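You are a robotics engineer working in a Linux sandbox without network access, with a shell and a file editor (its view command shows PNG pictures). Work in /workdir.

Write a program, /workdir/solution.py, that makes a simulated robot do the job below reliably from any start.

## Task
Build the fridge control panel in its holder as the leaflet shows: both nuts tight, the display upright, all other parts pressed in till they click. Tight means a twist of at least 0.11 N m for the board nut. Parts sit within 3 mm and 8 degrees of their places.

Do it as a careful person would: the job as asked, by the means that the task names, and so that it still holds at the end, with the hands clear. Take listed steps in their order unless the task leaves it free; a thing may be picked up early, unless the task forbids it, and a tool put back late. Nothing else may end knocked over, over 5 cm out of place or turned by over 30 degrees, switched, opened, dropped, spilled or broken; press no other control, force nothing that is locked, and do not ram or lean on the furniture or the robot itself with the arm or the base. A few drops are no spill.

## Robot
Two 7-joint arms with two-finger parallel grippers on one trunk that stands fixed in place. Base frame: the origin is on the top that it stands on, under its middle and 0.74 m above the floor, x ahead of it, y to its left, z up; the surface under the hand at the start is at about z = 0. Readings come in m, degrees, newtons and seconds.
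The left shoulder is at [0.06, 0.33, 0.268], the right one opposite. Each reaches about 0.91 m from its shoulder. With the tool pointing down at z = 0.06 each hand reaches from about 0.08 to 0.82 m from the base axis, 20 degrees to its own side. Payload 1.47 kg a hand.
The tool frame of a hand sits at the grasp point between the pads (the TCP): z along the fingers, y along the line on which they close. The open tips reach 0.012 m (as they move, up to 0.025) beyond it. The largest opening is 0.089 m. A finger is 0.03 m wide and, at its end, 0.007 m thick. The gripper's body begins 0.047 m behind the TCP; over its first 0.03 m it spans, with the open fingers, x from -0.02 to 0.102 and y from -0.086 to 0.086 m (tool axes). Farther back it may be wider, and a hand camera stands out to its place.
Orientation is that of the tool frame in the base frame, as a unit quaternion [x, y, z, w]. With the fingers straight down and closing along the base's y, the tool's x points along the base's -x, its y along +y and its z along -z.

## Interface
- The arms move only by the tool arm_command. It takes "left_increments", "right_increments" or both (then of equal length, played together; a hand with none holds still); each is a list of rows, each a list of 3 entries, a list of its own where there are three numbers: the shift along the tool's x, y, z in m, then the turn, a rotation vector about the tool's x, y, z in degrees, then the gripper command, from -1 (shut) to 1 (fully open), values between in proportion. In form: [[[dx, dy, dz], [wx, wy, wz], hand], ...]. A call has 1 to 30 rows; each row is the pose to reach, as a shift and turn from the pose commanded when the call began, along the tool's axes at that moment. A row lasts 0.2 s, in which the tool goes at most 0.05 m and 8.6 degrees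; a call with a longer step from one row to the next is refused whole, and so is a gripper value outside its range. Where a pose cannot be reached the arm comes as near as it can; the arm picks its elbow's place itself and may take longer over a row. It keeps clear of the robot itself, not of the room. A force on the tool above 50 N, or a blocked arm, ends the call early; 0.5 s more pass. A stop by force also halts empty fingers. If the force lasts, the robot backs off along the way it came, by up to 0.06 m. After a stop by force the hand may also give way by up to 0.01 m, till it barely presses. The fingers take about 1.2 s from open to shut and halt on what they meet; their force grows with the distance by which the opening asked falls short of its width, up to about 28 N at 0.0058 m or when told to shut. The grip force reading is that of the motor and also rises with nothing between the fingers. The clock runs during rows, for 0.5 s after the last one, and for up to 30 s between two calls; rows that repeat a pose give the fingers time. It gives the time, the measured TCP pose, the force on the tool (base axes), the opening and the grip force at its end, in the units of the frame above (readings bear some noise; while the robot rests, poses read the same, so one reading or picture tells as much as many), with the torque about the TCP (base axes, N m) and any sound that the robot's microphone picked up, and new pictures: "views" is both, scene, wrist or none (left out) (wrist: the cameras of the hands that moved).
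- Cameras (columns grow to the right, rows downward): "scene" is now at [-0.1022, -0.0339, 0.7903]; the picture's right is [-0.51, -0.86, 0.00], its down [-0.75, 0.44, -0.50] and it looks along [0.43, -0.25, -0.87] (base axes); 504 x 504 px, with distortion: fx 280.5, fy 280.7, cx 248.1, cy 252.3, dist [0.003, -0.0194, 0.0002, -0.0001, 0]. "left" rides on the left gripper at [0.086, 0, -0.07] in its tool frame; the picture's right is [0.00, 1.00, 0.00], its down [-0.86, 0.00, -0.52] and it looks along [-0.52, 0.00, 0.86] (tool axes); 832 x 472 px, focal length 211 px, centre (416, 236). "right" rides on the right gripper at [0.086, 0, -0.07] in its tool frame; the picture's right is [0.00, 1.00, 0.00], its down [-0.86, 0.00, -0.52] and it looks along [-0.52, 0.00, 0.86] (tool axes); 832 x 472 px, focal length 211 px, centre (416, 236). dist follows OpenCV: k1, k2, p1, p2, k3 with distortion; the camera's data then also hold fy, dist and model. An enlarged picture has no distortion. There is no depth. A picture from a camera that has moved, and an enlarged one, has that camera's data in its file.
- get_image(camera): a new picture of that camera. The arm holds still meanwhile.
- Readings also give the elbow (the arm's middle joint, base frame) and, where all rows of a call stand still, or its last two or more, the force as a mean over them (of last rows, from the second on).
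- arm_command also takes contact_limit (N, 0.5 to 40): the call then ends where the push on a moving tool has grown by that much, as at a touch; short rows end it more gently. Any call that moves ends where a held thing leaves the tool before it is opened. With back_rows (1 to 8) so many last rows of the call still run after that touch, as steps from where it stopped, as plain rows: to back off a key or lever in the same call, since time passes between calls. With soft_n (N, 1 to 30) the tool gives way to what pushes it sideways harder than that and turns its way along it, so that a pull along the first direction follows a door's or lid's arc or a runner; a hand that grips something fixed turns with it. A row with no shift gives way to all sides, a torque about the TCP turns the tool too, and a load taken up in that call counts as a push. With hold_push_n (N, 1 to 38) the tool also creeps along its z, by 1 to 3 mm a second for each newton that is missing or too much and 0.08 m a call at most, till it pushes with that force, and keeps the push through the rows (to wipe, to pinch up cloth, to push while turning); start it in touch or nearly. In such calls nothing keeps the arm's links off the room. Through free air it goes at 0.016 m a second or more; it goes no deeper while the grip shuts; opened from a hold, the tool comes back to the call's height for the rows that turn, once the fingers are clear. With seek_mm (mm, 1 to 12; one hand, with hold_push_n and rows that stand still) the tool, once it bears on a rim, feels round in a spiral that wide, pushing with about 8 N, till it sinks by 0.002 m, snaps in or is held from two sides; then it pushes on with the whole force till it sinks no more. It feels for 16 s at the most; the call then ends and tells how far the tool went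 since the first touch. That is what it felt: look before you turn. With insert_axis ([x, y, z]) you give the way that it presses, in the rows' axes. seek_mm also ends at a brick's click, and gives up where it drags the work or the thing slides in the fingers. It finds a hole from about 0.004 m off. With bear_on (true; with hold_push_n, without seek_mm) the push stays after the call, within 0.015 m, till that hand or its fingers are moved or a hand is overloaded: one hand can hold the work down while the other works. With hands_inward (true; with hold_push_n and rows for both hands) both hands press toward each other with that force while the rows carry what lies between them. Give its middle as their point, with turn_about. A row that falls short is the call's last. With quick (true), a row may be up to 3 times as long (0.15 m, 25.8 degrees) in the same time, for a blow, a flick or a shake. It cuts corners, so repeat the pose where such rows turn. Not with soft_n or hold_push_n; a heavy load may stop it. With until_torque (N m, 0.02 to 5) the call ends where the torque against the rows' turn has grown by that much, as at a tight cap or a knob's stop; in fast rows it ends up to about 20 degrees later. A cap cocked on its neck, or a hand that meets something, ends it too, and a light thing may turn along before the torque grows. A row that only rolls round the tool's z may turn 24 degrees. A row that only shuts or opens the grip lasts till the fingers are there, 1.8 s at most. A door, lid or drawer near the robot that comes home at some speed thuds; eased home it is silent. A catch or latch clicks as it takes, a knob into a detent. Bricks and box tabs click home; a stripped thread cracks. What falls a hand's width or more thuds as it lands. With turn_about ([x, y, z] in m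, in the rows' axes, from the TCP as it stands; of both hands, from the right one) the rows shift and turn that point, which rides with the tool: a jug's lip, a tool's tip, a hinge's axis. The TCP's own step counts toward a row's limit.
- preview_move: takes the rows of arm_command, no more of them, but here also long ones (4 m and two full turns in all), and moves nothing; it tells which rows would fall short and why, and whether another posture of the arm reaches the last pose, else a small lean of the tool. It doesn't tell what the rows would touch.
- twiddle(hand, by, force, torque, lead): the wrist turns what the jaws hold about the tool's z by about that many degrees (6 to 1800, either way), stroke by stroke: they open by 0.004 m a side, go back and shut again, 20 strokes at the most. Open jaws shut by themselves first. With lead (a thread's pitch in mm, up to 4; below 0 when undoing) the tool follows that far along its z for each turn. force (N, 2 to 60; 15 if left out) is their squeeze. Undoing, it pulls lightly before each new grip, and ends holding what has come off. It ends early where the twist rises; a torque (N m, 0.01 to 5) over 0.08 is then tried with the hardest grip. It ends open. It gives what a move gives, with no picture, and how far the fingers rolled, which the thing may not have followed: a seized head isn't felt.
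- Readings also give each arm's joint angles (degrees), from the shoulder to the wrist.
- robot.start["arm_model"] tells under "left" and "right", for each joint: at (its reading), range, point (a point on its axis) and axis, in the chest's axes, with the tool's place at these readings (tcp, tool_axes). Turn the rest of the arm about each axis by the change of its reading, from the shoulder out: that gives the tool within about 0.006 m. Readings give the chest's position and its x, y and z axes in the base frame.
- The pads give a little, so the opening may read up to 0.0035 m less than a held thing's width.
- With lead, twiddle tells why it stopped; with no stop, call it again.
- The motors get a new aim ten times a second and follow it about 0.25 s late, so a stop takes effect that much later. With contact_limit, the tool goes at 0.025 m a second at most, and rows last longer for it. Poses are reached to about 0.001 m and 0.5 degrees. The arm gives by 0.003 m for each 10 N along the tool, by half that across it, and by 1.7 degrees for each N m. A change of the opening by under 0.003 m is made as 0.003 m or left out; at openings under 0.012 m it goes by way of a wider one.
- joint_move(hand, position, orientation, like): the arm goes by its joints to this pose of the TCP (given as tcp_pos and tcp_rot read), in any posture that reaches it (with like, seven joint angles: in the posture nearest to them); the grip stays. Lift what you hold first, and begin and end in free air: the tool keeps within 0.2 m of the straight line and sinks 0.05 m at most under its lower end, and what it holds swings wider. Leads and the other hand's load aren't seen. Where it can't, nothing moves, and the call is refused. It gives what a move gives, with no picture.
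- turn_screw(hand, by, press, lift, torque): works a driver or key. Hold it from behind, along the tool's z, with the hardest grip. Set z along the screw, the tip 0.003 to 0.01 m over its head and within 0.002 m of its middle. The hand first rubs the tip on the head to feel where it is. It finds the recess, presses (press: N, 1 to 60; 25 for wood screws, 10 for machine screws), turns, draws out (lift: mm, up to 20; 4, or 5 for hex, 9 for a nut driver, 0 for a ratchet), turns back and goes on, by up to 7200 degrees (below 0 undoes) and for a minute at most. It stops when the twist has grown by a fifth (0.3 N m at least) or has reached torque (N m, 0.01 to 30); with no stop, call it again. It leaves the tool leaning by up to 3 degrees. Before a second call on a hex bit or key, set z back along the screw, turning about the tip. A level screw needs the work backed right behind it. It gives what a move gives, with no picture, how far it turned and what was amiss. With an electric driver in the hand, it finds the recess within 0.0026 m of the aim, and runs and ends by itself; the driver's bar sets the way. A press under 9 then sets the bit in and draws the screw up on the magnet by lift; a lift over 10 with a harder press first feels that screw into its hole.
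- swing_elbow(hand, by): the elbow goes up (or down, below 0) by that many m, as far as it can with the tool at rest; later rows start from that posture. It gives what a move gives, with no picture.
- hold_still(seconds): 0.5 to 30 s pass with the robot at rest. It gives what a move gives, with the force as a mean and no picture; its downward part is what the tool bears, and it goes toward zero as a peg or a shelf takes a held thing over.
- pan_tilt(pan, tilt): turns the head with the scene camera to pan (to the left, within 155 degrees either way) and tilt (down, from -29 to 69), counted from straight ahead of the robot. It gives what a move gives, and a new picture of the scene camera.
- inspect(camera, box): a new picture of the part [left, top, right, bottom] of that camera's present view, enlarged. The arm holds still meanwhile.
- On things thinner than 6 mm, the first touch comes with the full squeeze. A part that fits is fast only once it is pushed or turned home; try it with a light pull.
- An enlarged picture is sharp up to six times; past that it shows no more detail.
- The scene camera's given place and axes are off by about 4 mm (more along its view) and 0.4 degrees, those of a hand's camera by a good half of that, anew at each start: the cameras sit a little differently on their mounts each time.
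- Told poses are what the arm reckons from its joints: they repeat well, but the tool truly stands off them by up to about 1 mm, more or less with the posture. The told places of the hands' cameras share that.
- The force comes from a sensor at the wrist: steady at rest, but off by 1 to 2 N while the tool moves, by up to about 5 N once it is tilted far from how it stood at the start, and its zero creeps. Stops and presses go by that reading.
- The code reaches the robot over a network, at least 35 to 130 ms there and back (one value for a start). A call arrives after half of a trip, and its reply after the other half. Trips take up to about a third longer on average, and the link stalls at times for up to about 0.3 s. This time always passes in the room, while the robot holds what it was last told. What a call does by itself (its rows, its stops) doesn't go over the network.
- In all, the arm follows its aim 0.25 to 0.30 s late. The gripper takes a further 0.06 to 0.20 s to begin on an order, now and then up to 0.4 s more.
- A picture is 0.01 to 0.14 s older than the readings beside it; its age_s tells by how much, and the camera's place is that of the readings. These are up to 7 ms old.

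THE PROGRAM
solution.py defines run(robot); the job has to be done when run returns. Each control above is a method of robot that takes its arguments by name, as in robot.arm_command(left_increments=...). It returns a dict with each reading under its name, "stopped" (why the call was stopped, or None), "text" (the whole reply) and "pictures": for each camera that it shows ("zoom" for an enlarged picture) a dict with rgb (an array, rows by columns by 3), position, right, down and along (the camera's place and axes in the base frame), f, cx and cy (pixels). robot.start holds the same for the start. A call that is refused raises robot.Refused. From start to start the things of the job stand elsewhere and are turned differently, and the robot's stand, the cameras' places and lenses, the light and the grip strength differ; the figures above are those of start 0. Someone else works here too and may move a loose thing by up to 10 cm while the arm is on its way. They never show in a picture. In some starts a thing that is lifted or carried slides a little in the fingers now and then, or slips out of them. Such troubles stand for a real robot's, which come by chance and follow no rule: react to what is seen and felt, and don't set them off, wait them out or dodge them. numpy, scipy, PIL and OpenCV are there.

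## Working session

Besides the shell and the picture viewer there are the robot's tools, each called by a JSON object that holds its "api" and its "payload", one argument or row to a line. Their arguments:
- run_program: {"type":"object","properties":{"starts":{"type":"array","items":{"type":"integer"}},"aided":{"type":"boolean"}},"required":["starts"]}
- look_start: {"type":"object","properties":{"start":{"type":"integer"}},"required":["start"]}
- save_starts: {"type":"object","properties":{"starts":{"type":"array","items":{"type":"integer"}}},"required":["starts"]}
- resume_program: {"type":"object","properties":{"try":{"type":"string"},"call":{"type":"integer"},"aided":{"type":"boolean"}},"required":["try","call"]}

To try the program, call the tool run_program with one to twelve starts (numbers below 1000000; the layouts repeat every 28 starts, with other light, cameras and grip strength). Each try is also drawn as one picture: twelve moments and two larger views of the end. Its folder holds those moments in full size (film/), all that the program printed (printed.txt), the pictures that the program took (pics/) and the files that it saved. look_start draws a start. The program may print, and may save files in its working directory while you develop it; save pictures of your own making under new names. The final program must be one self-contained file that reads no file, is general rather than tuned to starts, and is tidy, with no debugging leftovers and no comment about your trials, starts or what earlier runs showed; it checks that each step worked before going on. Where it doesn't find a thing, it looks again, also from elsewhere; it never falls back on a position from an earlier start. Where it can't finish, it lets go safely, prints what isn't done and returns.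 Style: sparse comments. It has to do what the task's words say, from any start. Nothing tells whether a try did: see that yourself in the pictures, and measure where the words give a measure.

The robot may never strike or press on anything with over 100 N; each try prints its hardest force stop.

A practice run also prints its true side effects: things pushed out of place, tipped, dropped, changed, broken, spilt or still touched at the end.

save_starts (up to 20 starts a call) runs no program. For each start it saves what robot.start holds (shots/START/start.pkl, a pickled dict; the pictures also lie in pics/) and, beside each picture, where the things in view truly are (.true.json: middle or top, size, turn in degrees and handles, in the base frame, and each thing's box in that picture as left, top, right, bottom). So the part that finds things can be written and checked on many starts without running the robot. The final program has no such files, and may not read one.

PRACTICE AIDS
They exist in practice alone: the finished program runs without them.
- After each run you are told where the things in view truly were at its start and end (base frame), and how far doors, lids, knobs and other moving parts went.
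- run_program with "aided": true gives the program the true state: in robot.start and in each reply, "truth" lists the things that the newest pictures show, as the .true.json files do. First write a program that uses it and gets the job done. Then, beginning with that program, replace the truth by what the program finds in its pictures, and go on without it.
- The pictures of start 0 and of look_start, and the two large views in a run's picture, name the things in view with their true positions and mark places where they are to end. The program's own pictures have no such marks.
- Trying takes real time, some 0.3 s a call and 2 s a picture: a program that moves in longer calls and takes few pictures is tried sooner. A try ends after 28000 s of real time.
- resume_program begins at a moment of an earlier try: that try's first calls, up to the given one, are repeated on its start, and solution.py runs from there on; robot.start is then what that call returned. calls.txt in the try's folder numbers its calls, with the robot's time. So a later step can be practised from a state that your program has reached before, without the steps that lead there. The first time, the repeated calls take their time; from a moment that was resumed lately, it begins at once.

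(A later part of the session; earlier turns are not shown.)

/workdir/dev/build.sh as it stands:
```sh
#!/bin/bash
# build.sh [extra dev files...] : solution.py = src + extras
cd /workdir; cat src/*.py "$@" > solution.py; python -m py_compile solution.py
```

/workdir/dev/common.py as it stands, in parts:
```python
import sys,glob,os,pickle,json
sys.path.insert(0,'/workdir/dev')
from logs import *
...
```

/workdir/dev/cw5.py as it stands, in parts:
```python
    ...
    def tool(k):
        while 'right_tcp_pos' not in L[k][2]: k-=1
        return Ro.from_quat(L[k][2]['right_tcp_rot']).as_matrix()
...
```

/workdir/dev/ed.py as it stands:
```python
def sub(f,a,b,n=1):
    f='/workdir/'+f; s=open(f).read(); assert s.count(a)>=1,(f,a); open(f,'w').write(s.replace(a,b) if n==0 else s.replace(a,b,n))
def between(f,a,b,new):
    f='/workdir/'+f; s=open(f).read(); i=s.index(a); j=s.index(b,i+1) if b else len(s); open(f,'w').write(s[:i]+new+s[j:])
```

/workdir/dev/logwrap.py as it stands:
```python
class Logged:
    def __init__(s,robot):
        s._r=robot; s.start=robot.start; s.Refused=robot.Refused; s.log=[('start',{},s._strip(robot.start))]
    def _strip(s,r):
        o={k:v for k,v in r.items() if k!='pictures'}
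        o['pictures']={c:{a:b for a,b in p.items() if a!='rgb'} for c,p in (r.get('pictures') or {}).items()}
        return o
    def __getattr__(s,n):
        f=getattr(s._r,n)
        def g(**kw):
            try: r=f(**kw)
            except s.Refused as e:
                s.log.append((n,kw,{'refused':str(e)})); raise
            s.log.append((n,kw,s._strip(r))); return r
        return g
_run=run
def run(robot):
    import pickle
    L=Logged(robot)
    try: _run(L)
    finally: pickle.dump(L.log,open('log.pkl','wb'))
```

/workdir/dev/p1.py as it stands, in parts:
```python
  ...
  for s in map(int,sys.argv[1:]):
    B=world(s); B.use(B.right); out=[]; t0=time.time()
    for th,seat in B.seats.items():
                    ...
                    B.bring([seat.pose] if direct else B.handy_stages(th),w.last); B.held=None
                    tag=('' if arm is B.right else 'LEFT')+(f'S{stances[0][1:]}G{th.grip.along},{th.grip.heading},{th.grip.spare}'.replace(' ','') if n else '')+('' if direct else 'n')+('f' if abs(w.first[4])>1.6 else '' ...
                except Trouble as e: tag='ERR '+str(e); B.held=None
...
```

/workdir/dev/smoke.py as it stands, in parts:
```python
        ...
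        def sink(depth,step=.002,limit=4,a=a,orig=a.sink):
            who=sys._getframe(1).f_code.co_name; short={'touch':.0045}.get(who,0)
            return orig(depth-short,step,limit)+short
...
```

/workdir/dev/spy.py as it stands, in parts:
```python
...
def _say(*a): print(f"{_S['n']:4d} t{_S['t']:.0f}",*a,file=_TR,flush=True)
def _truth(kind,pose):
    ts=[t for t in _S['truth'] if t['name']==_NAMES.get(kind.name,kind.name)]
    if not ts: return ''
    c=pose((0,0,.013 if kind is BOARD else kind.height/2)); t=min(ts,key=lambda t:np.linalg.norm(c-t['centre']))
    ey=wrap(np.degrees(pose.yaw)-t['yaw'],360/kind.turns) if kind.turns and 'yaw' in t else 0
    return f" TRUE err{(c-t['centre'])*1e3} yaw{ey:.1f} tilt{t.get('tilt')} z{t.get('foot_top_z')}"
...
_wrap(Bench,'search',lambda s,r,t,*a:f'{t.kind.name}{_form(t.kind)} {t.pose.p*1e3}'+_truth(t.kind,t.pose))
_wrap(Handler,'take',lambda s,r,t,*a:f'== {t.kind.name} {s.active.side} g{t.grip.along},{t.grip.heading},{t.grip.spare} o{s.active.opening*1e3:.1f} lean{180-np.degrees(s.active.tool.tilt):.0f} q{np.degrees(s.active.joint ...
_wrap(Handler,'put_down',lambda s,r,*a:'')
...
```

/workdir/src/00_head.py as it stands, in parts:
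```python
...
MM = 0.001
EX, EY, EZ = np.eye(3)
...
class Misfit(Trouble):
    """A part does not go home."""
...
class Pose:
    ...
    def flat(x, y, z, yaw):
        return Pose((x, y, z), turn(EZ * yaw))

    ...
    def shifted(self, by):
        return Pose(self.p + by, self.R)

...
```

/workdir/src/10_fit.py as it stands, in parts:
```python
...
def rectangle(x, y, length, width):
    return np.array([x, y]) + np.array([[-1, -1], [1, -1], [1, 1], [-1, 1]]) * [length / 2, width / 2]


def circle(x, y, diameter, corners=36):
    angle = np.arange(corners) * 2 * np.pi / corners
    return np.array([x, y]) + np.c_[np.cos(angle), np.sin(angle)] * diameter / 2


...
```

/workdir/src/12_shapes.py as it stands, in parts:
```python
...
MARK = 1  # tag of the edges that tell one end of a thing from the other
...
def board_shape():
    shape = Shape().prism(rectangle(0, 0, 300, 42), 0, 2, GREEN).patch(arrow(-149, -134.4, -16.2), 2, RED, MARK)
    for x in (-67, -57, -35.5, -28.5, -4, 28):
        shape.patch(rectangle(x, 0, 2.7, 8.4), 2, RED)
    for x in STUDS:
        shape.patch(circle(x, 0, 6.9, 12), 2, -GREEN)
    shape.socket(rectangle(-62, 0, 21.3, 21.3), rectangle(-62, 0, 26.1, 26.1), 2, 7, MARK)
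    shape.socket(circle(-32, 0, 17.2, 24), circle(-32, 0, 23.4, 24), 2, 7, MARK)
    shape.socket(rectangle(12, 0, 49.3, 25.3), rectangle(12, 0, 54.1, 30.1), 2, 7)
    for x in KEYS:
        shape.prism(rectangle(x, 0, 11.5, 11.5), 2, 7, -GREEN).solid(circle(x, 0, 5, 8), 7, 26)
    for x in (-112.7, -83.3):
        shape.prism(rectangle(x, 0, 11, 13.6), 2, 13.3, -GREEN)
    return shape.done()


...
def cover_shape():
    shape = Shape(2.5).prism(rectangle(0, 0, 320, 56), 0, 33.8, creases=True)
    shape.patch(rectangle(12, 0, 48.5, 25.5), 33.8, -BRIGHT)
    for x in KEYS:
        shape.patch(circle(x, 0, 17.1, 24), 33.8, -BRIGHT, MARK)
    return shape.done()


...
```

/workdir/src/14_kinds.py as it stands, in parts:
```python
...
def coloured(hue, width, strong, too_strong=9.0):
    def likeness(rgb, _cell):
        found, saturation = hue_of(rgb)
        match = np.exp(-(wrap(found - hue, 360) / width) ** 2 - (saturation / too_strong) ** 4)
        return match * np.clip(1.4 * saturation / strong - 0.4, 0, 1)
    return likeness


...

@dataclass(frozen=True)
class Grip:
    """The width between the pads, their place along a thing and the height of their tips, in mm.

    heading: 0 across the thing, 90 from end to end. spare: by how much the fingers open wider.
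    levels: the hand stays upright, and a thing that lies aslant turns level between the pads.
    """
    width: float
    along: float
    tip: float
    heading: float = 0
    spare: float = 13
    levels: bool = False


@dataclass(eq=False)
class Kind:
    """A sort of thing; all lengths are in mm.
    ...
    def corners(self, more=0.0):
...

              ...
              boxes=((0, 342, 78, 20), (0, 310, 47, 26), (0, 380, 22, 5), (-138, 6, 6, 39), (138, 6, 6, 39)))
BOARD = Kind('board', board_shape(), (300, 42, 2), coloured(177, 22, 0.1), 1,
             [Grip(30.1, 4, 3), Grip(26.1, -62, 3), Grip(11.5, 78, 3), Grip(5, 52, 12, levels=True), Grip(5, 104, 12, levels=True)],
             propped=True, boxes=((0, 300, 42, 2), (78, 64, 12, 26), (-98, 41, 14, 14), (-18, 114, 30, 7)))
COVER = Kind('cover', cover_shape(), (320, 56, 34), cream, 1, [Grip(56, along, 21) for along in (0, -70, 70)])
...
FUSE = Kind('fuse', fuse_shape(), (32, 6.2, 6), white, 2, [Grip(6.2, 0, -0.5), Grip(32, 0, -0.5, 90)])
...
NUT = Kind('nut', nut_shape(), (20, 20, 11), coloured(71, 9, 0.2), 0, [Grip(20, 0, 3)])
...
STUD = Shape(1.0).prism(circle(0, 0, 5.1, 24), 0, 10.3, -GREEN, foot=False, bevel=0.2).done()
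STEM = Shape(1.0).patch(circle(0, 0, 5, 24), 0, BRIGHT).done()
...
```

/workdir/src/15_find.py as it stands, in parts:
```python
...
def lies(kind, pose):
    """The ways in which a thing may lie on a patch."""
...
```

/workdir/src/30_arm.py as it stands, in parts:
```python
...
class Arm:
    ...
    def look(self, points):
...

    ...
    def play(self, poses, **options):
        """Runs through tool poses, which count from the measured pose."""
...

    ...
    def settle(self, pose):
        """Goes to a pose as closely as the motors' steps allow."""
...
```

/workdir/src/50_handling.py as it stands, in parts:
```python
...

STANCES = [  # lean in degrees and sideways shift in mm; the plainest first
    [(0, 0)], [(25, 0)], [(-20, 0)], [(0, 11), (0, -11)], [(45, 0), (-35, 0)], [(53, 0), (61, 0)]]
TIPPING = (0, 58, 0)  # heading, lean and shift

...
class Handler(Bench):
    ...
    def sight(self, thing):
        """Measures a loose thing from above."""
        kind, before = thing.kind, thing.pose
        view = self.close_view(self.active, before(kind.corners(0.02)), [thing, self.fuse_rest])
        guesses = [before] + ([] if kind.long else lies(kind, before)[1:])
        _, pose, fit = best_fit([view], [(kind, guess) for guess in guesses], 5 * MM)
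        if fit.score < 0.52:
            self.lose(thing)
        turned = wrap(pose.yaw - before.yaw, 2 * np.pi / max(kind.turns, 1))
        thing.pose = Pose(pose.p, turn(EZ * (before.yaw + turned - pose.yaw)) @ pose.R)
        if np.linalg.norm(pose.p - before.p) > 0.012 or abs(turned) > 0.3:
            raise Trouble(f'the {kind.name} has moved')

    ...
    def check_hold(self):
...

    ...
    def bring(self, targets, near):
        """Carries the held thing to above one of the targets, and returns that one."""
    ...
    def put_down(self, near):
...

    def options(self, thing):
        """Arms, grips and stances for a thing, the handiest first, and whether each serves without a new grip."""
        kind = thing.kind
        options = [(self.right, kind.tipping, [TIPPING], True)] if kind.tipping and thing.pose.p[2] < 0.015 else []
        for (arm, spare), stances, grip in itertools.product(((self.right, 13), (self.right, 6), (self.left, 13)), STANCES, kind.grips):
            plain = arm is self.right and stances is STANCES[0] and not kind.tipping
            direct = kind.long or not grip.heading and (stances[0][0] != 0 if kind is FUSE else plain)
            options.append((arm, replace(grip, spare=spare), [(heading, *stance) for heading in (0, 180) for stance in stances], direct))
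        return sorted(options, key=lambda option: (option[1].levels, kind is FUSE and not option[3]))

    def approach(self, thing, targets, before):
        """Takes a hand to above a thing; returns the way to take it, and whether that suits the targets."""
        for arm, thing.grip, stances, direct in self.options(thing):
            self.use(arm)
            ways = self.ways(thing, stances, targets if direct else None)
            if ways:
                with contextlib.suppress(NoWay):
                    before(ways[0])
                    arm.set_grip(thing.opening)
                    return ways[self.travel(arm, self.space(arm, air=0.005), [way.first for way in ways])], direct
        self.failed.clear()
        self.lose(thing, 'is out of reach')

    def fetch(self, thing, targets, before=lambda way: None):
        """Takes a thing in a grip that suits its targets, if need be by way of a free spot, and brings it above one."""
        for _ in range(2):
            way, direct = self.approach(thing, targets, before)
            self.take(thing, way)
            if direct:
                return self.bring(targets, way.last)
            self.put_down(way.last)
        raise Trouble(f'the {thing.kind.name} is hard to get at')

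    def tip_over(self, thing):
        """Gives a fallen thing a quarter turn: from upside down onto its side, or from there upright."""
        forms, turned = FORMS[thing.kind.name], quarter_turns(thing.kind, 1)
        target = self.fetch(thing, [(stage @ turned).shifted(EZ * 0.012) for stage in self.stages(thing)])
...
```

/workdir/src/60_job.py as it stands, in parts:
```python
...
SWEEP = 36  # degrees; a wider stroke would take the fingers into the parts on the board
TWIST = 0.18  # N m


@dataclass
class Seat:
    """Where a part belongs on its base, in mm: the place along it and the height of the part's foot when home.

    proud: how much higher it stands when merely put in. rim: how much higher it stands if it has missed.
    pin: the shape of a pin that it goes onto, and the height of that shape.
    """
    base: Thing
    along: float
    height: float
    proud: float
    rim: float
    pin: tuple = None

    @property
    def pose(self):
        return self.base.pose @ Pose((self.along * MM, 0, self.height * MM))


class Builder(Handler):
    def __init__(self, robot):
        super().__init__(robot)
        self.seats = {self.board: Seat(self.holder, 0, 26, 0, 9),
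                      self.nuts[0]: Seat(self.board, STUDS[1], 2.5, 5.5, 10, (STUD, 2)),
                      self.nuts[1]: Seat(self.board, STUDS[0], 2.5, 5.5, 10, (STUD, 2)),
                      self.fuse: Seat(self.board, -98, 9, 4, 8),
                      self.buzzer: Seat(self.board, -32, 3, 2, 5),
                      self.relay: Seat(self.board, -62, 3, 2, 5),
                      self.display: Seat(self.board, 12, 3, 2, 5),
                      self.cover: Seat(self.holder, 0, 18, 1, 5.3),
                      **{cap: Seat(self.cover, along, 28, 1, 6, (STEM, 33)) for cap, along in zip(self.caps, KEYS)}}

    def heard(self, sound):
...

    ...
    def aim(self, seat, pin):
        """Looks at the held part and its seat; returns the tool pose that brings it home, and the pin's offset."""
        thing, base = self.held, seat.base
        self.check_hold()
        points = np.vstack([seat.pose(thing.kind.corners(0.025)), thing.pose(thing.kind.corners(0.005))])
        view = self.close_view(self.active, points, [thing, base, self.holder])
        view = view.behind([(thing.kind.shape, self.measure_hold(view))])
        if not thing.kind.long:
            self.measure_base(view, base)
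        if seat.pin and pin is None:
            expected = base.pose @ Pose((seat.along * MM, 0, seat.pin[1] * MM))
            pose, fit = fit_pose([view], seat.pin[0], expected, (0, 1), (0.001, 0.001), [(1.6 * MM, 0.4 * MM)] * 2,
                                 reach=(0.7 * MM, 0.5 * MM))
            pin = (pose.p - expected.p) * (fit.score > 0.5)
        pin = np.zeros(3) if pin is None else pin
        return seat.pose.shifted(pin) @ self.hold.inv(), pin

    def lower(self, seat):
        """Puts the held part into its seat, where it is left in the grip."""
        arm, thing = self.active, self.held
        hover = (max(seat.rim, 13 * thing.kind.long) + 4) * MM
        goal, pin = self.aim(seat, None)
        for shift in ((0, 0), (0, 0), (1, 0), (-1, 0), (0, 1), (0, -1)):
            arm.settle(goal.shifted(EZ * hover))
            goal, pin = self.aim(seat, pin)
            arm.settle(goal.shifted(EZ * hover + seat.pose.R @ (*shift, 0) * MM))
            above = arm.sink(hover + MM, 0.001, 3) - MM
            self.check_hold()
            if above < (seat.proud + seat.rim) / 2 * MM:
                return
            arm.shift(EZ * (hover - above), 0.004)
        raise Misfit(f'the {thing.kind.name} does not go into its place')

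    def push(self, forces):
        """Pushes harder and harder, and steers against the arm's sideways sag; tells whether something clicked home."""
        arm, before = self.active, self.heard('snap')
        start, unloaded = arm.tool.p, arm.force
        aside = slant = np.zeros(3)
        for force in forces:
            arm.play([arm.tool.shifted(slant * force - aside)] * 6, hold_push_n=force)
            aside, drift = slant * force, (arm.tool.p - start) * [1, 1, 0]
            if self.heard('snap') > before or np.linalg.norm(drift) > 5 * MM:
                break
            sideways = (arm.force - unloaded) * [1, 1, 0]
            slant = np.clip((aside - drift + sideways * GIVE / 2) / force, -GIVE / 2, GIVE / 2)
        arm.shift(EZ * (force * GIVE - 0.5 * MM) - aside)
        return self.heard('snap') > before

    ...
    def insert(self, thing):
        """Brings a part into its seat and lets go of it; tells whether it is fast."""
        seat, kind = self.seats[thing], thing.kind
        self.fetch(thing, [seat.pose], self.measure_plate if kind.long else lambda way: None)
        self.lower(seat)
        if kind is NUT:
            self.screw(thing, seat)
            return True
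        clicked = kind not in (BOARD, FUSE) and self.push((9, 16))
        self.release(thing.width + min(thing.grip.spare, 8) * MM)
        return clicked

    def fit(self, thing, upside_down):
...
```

```bash
cd /workdir; rm -rf keep/033; mkdir -p keep/033; cp -r src keep/033/; cat > /tmp/e.py <<'E'
import sys; sys.path.insert(0,'/workdir/dev')
from ed import *
f='src/14_kinds.py'
sub(f,"""    levels: the hand stays upright, and a thing that lies aslant turns level between the pads.
""","""    levels: the hand stays upright, and a thing that lies aslant turns level between the pads.
    stances: in how many of the hand's stances, from the plainest on, the grip is firm.
""")
sub(f,"    levels: bool = False\n","    levels: bool = False\n    stances: int = 9\n")
sub(f,"""BOARD = Kind('board', board_shape(), (300, 42, 2), coloured(177, 22, 0.1), 1,
             [Grip(30.1, 4, 3), Grip(26.1, -62, 3), Grip(11.5, 78, 3), Grip(5, 52, 12, levels=True), Grip(5, 104, 12, levels=True)],
""","""BOARD_GRIPS = [  # by the display's socket, the relay's socket, the switches and their stems
    Grip(30.1, 4, 3), Grip(26.1, -62, 3, stances=2),
    Grip(11.5, 65, 3, stances=1), Grip(11.5, 91, 3, stances=1), Grip(11.5, 78, 3, stances=2),
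    Grip(5, 65, 12, levels=True, stances=1), Grip(5, 91, 12, levels=True, stances=1),
    Grip(5, 52, 12, levels=True), Grip(5, 104, 12, levels=True)]
BOARD = Kind('board', board_shape(), (300, 42, 2), coloured(177, 22, 0.1), 1, BOARD_GRIPS,
""")
f='src/12_shapes.py'
sub(f,"rectangle(-62, 0, 26.1, 26.1), 2, 7, MARK","rectangle(-62, 0, 26.1, 26.1), 2, 7.3, MARK")
sub(f,"circle(-32, 0, 23.4, 24), 2, 7, MARK","circle(-32, 0, 23.4, 24), 2, 7.3, MARK")
sub(f,"rectangle(12, 0, 54.1, 30.1), 2, 7)","rectangle(12, 0, 54.1, 30.1), 2, 7.3)")
sub(f,"rectangle(12, 0, 48.5, 25.5), 33.8,","rectangle(12, 0, 48.5, 25.5), 33,")
sub(f,"circle(x, 0, 17.1, 24), 33.8,","circle(x, 0, 17.1, 24), 33,")
f='src/50_handling.py'
sub(f,"[(0, 0)], [(25, 0)], [(-20, 0)],","[(0, 0)], [(10, 0), (-10, 0)], [(25, 0)], [(-20, 0)],")
sub(f,"""        guesses = [before] + ([] if kind.long else lies(kind, before)[1:])
""","""        flat = [Pose.flat(*before.p[:2], 0, before.yaw)] * kind.propped
        guesses = [before] + (flat if kind.long else lies(kind, before)[1:])
""")
between(f,"        for (arm, spare), stances, grip in itertools.product","    def approach","""        hands = (self.right, 13), (self.right, 6), (self.left, 13)
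        for (arm, spare), (rank, stances), grip in itertools.product(hands, enumerate(STANCES), kind.grips):
            plain = arm is self.right and rank == 0 and not kind.tipping
            direct = kind.long or not grip.heading and (abs(stances[0][0]) > 15 if kind is FUSE else plain)
            if rank < grip.stances:
                both_ways = [(heading, *stance) for heading in (0, 180) for stance in stances]
                options.append((arm, replace(grip, spare=spare), both_ways, direct))
        return sorted(options, key=lambda option: kind is FUSE and not option[3])

""")
sub(f,"""            if direct:
                return self.bring(targets, way.last)
            self.put_down(way.last)
""","""            try:
                if direct:
                    return self.bring(targets, way.last)
                self.put_down(way.last)
            except NoWay:
                self.failed.append(self.origin @ way.grasp)
                raise
""")
f='src/60_job.py'
sub(f,"TWIST = 0.18  # N m\n","TWIST = 0.18  # N m\nTRIES = [(0, 0), (0, 0), *circle(0, 0, 2.2, 6)]  # mm beside the aim\n")
sub(f,"""    pin: the shape of a pin that it goes onto, and the height of that shape.
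""","""    pin: the shape of a pin that it goes onto, the height of that shape, and how far the aim follows the pin.
""")
sub(f,"(STUD, 2)","(STUD, 2, 1)",0)
sub(f,"(STEM, 33)","(STEM, 32, 0.6)")
sub(f,"pin = (pose.p - expected.p) * (fit.score > 0.5)","pin = (pose.p - expected.p) * seat.pin[2] * (fit.score > 0.5)")
between(f,"        goal, pin = self.aim(seat, None)","    def push(","""        entered = (seat.proud + seat.rim) / 2 * MM
        goal, pin = self.aim(seat, None)
        for count, shift in enumerate(TRIES, 1):
            arm.settle(goal.shifted(EZ * hover))
            goal, pin = self.aim(seat, pin)
            arm.settle(goal.shifted(EZ * hover + seat.pose.R @ (*shift, 0) * MM))
            home = arm.tool.p[2] - hover
            arm.sink(hover + MM, 0.001, 3)
            self.check_hold()
            if arm.tool.p[2] - home > entered and count % 4 == 0 and thing in (self.buzzer, self.relay, self.display, *self.caps):
                arm.play([arm.tool] * 3, hold_push_n=8, seek_mm=3)
                self.check_hold()
            if arm.tool.p[2] - home < entered:
                return
            arm.shift(EZ * (home + hover - arm.tool.p[2]), 0.004)
        raise Misfit(f'the {thing.kind.name} does not go into its place')

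""")
sub(f,"""        self.lower(seat)
""","""        before = self.heard('snap')
        self.lower(seat)
""")
sub(f,"clicked = kind not in (BOARD, FUSE) and self.push((9, 16))","clicked = kind not in (BOARD, FUSE) and (self.heard('snap') > before or self.push((9, 16)))")
E
python /tmp/e.py; cat > dev/e33.py <<'E'


# ---- experiment: first try beside the aim, then seek
_play = Arm.play
def _play2(s, poses, **k):
    if 'seek_mm' not in k: return _play(s, poses, **k)
    t0, p0 = _S['t'], s.tool.p
    r = _play(s, poses, **k); B = _S['b']
    _say('SEEK', B.held.kind.name, f"{_S['t']-t0:.1f}s", 'moved', (s.tool.p - p0) * 1e3, 'F', s.force, r.get('heard'), str(r['stopped'])[30:70])
    if _S['truth']:
        s.look(s.tool(NUT.corners(.02))); _say('   after', _truth(B.held.kind, s.tool @ B.hold))
    return r
Arm.play = _play2
_in = Builder.install
def _install(s, t):
    _S['b'] = s; return _in(s, t)
Builder.install = _install
E
cat > dev/e34.py <<'E'
_lo = Builder.lower
class _T(list):
    pass
def _lower(s, seat):
    global TRIES, enumerate
    t = s.held; keep = TRIES
    if t in (s.buzzer, s.relay, s.display, *s.caps):
        a = s.random.uniform(0, 6.3); TRIES = [np.array([np.cos(a), np.sin(a)]) * 1.8] + keep
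        import builtins
        enumerate = lambda x, start=0: builtins.enumerate(x, 4 if x is TRIES else start)
    try: return _lo(s, seat)
    finally:
        TRIES = keep
        import builtins; enumerate = builtins.enumerate
Builder.lower = _lower
E
bash dev/build.sh dev/spy.py dev/e33.py dev/e34.py dev/logwrap.py; cat dev/smoke.py | head -40; sed -i 's/^    B=world(s); B.use(B.right); out/    from p3 import true_board\n    B=world(s); true_board(B,s); B.use(B.right); out/' dev/p1.py; time bash dev/pall.sh
```

```text
# offline smoke test: ideal kinematic robot, vision replaced by identity fits; exercises the control flow
from p1 import *
import p1, common
G=common.__dict__
def mock(s):
    B=world(s); L=B.link; st={'snap':0}
    def put(arm,q):
        p,Rm=(v[0] for v in arm.chain.tcp(q[None])); L.readings.update({arm.side+'_tcp_pos':p,arm.side+'_tcp_rot':Rotation.from_matrix(Rm).as_quat(),arm.side+'_joint angles':np.degrees(q)})
    def call(name,**k):
        if name=='arm_command':
            arm=B.left if 'left_increments' in k else B.right; rows=k[arm.side+'_increments']; t=arm.tool; q=arm.joints[None]
            for sh,dg,g in rows:
                e=t@Pose(sh,turn(np.radians(dg))); q=arm.chain.reach(q,e.p[None],e.R[None])[0]
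            put(arm,q[0]); o=(g+1)/2*FULL_OPENING; L.readings[arm.side+'_opening']=o if o>0 else st.get('w',0)
            if 'hold_push_n' in k: L.sounds.append('snap')
            return {'stopped':'torque' if 'until_torque' in k else None}
        raise SystemError(name)
    L.call=call
    class V:
        def __init__(v,arm): v.tool=arm.tool
        def __iter__(v): return iter(())
        def behind(v,x): return v
    for a in (B.left,B.right): a.look=lambda pts,a=a:V(a)
    G['fit_pose']=lambda views,shape,pose,*a,**k:(pose,Fit(np.zeros(3),.9,1,[],[]))
    G['find']=lambda views,forms,low,high,level=0:([(t.kind,t.pose) for t in B.things if t.kind in forms and t.strayed][0],.9)
    G['find_near']=lambda views,forms,near,*a:([t.kind for t in B.things if t.pose is near][0],near)
    for a in (B.left,B.right):
        def sink(depth,step=.002,limit=4,a=a,orig=a.sink):
            who=sys._getframe(1).f_code.co_name; short={'touch':.0045}.get(who,0)
            return orig(depth-short,step,limit)+short
        a.sink=sink
    take=B.take
    def tk(th,way): st['w']=th.width; return take(th,way)
    B.take=tk
    return B
for s in map(int,sys.argv[1:]):
    B=mock(s); B.use(B.right); t0=time.time()
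    for th in B.seats:
        if not th.pose: th.pose=B.seats[th].pose; th.fitted=True; continue
        if th is B.buzzer:
0 27 boarS(0,0)G-62,0,13:4+1 dispS(10,0)G0,0,13nfF:4+1 blueS(45,0)G0,0,13n:2+1
2 18 boarS(0,0)G-62,0,13f:6+5 blueS(10,0)G0,0,13n:2+1
4 25 buzzS(10,0)G0,0,13nfF:4+1 blueS(10,0)G0,0,13n:2+1
6 21 boarS(0,0)G-62,0,13:4+1 buzzS(10,0)G0,0,13nfF:5+1
8 26 oranS(-20,0)G0,0,13n:2+2 blueS(10,0)G0,0,13n:1+1
10 32 relaS(10,0)G0,0,13n:3+1 dispS(10,0)G0,0,13nfF:4+1 blueS(10,0)G0,0,13nfF:5+1
12 27 boarS(0,0)G-62,0,13f:8+4 nutS(10,0)G0,0,13nfF:5+1 blueS(10,0)G0,0,13n:1+1
14 24 oranS(10,0)G0,0,13nfF:5+2 blueS(53,0)G0,0,13n:6+2
16 15 nutS(-20,0)G0,0,13nfF:6+1
18 15 boarS(0,0)G-62,0,13:3+1 relaS(10,0)G0,0,13nfF:3+1
20 10
22 23 buzzS(10,0)G0,0,13n:3+1 dispS(0,0)G0,90,13nfF:4+3
24 32 boarS(0,0)G-62,0,13:3+2 relaS(25,0)G0,0,13n:3+1 oranS(10,0)G0,0,13nfF:3+1 greeS(10,0)G0,0,13nfF:1+1
26 10 boarS(0,0)G65,0,13f:6+6
1 28 boarS(0,0)G91,0,13:4+2 buzzS(10,0)G0,0,13n:2+1 oranS(10,0)G0,0,13n:2+1
3 26 nutS(45,0)G0,0,13nfF:5+1 nutS(45,0)G0,0,13n:5+1 dispS(10,0)G0,0,13nfF:3+1
5 25 dispS(0,0)G0,90,13n:2+1 oranS(10,0)G0,0,13n:2+1
7 10 boarS(0,0)G65,0,13f:6+6
9 19 dispS(10,0)G0,0,13nfF:4+1
11 32 nutS(10,0)G0,0,13nfF:3+1 relaS(10,0)G0,0,13nfF:5+1 blueS(-20,0)G0,0,13n:1+2
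13 28 boarS(0,0)G65,0,13f:6+4 nutS(10,0)G0,0,13nfF:5+1 greeS(10,0)G0,0,13nfF:5+2
15 14 nutfF:5+3 nutS(-20,0)G0,0,13nfF:5+1 fusefF:3+1
17 41 relaS(10,0)G0,0,13n:2+1 dispS(45,0)G0,0,13n:2+1 oranS(10,0)G0,0,13n:3+1 greeS(-20,0)G0,0,13nfF:4+1
19 25 boarS(0,0)G-62,0,13f:6+5 buzzS(10,0)G0,0,13nfF:4+1 relaS(10,0)G0,0,13nfF:3+1 blueNONE
21 9 boarS(0,0)G-62,0,13:4+1 dispfF:4+2
23 35 nutS(25,0)G0,0,13n:3+1 oranS(10,0)G0,0,13n:2+1 blueS(10,0)G0,0,13nfF:5+1 greeS(-20,0)G0,0,13nfF:8+1
25 10 boarS(0,0)G-62,0,13f:6+7
27 29 oranS(10,0)G0,0,13n:3+1 blueS(10,0)G0,0,13n:1+1 greeS(10,0)G0,0,13nfF:5+1
real	5m33.229s
user	9m13.011s
sys	1m17.174s
```

```bash
cd /workdir; cat > /tmp/e.py <<'E'
import sys; sys.path.insert(0,'/workdir/dev')
from ed import *
f='src/50_handling.py'
between(f,"STANCES = [","TIPPING =","")
between(f,"        for (arm, spare), (rank, stances), grip in","        return sorted(options","""        for (arm, spare), rank, grip in itertools.product(hands, range(len(STANCES)), kind.grips):
            if rank < len(grip.stances):
                stances = [(heading, *stance) for heading in (0, 180) for stance in grip.stances[rank]]
                plain = arm is self.right and rank == 0 and not kind.tipping
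                direct = kind.long or not grip.heading and (stances[0][1] != 0 if kind is FUSE else plain)
                options.append((arm, replace(grip, spare=spare), stances, direct))
""")
f='src/14_kinds.py'
sub(f,"""@dataclass(frozen=True)
class Grip:""","""STANCES = (  # of the hand: lean in degrees and sideways shift in mm; the plainest first
    [(0, 0)], [(25, 0)], [(-20, 0)], [(0, 11), (0, -11)], [(45, 0), (-35, 0)], [(53, 0), (61, 0)])
UPRIGHT, STEEP = STANCES[:1], ([(0, 0)], [(10, 0), (-10, 0)])


@dataclass(frozen=True)
class Grip:""")
sub(f,"    stances: in how many of the hand's stances, from the plainest on, the grip is firm.\n","    stances: those in which the grip is firm.\n")
sub(f,"    stances: int = 9\n","    stances: tuple = STANCES\n")
sub(f,"stances=2","stances=STEEP",0); sub(f,"stances=1","stances=UPRIGHT",0)
E
python /tmp/e.py; sed -i "s/G{th.grip.along},/G{th.grip.width if kind.long else \"\"}@{th.grip.along},/" dev/p1.py; (python dev/p1.py 7 1 > /tmp/a.txt 2>&1 & python dev/p1.py 26 13 >/tmp/b.txt 2>&1; wait; cat /tmp/a.txt /tmp/b.txt); python dev/smoke.py 0 | tail -5; sed -i "s/g{t.grip.along},{t.grip.heading}/g{t.grip.width:.0f}@{t.grip.along},{t.grip.heading}/" dev/spy.py;  bash dev/build.sh dev/spy.py dev/e33.py dev/e34.py dev/logwrap.py
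```

```text
7 9 boarS(0,0)G11.5@65,0,13f:6+6 nutf:8+7 nut:2+1 fuse:2+1 buzz:1+2 rela:2+2 disp:3+2 cove:1+1 oran:2+2 blue:2+2 gree:2+2
1 24 boarS(0,0)G11.5@91,0,13:4+2 nut:2+2 nut:2+3 fuse:2+1 buzzS(0,11)G@0,0,13n:2+1 rela:2+2 disp:2+2 cove:2+2 oranS(25,0)G@0,0,13n:1+1 blue:2+1 gree:2+1
26 no nut
26 10 boarS(0,0)G5@65,0,13f:6+6 nut:2+2 fuse:3+2 buzz:1+1 rela:2+2 disp:3+2 cove:2+2 oran:1+1 blue:1+1 gree:2+2
13 23 boarS(0,0)G11.5@65,0,13f:6+4 nutS(25,0)G@0,0,13n:3+1 nut:2+2 fuse:3+1 buzz:2+2 rela:2+2 disp:2+2 cove:2+2 oran:2+2 blue:2+2 greeS(25,0)G@0,0,13nfF:5+1
0 no nut
0 done 39
```

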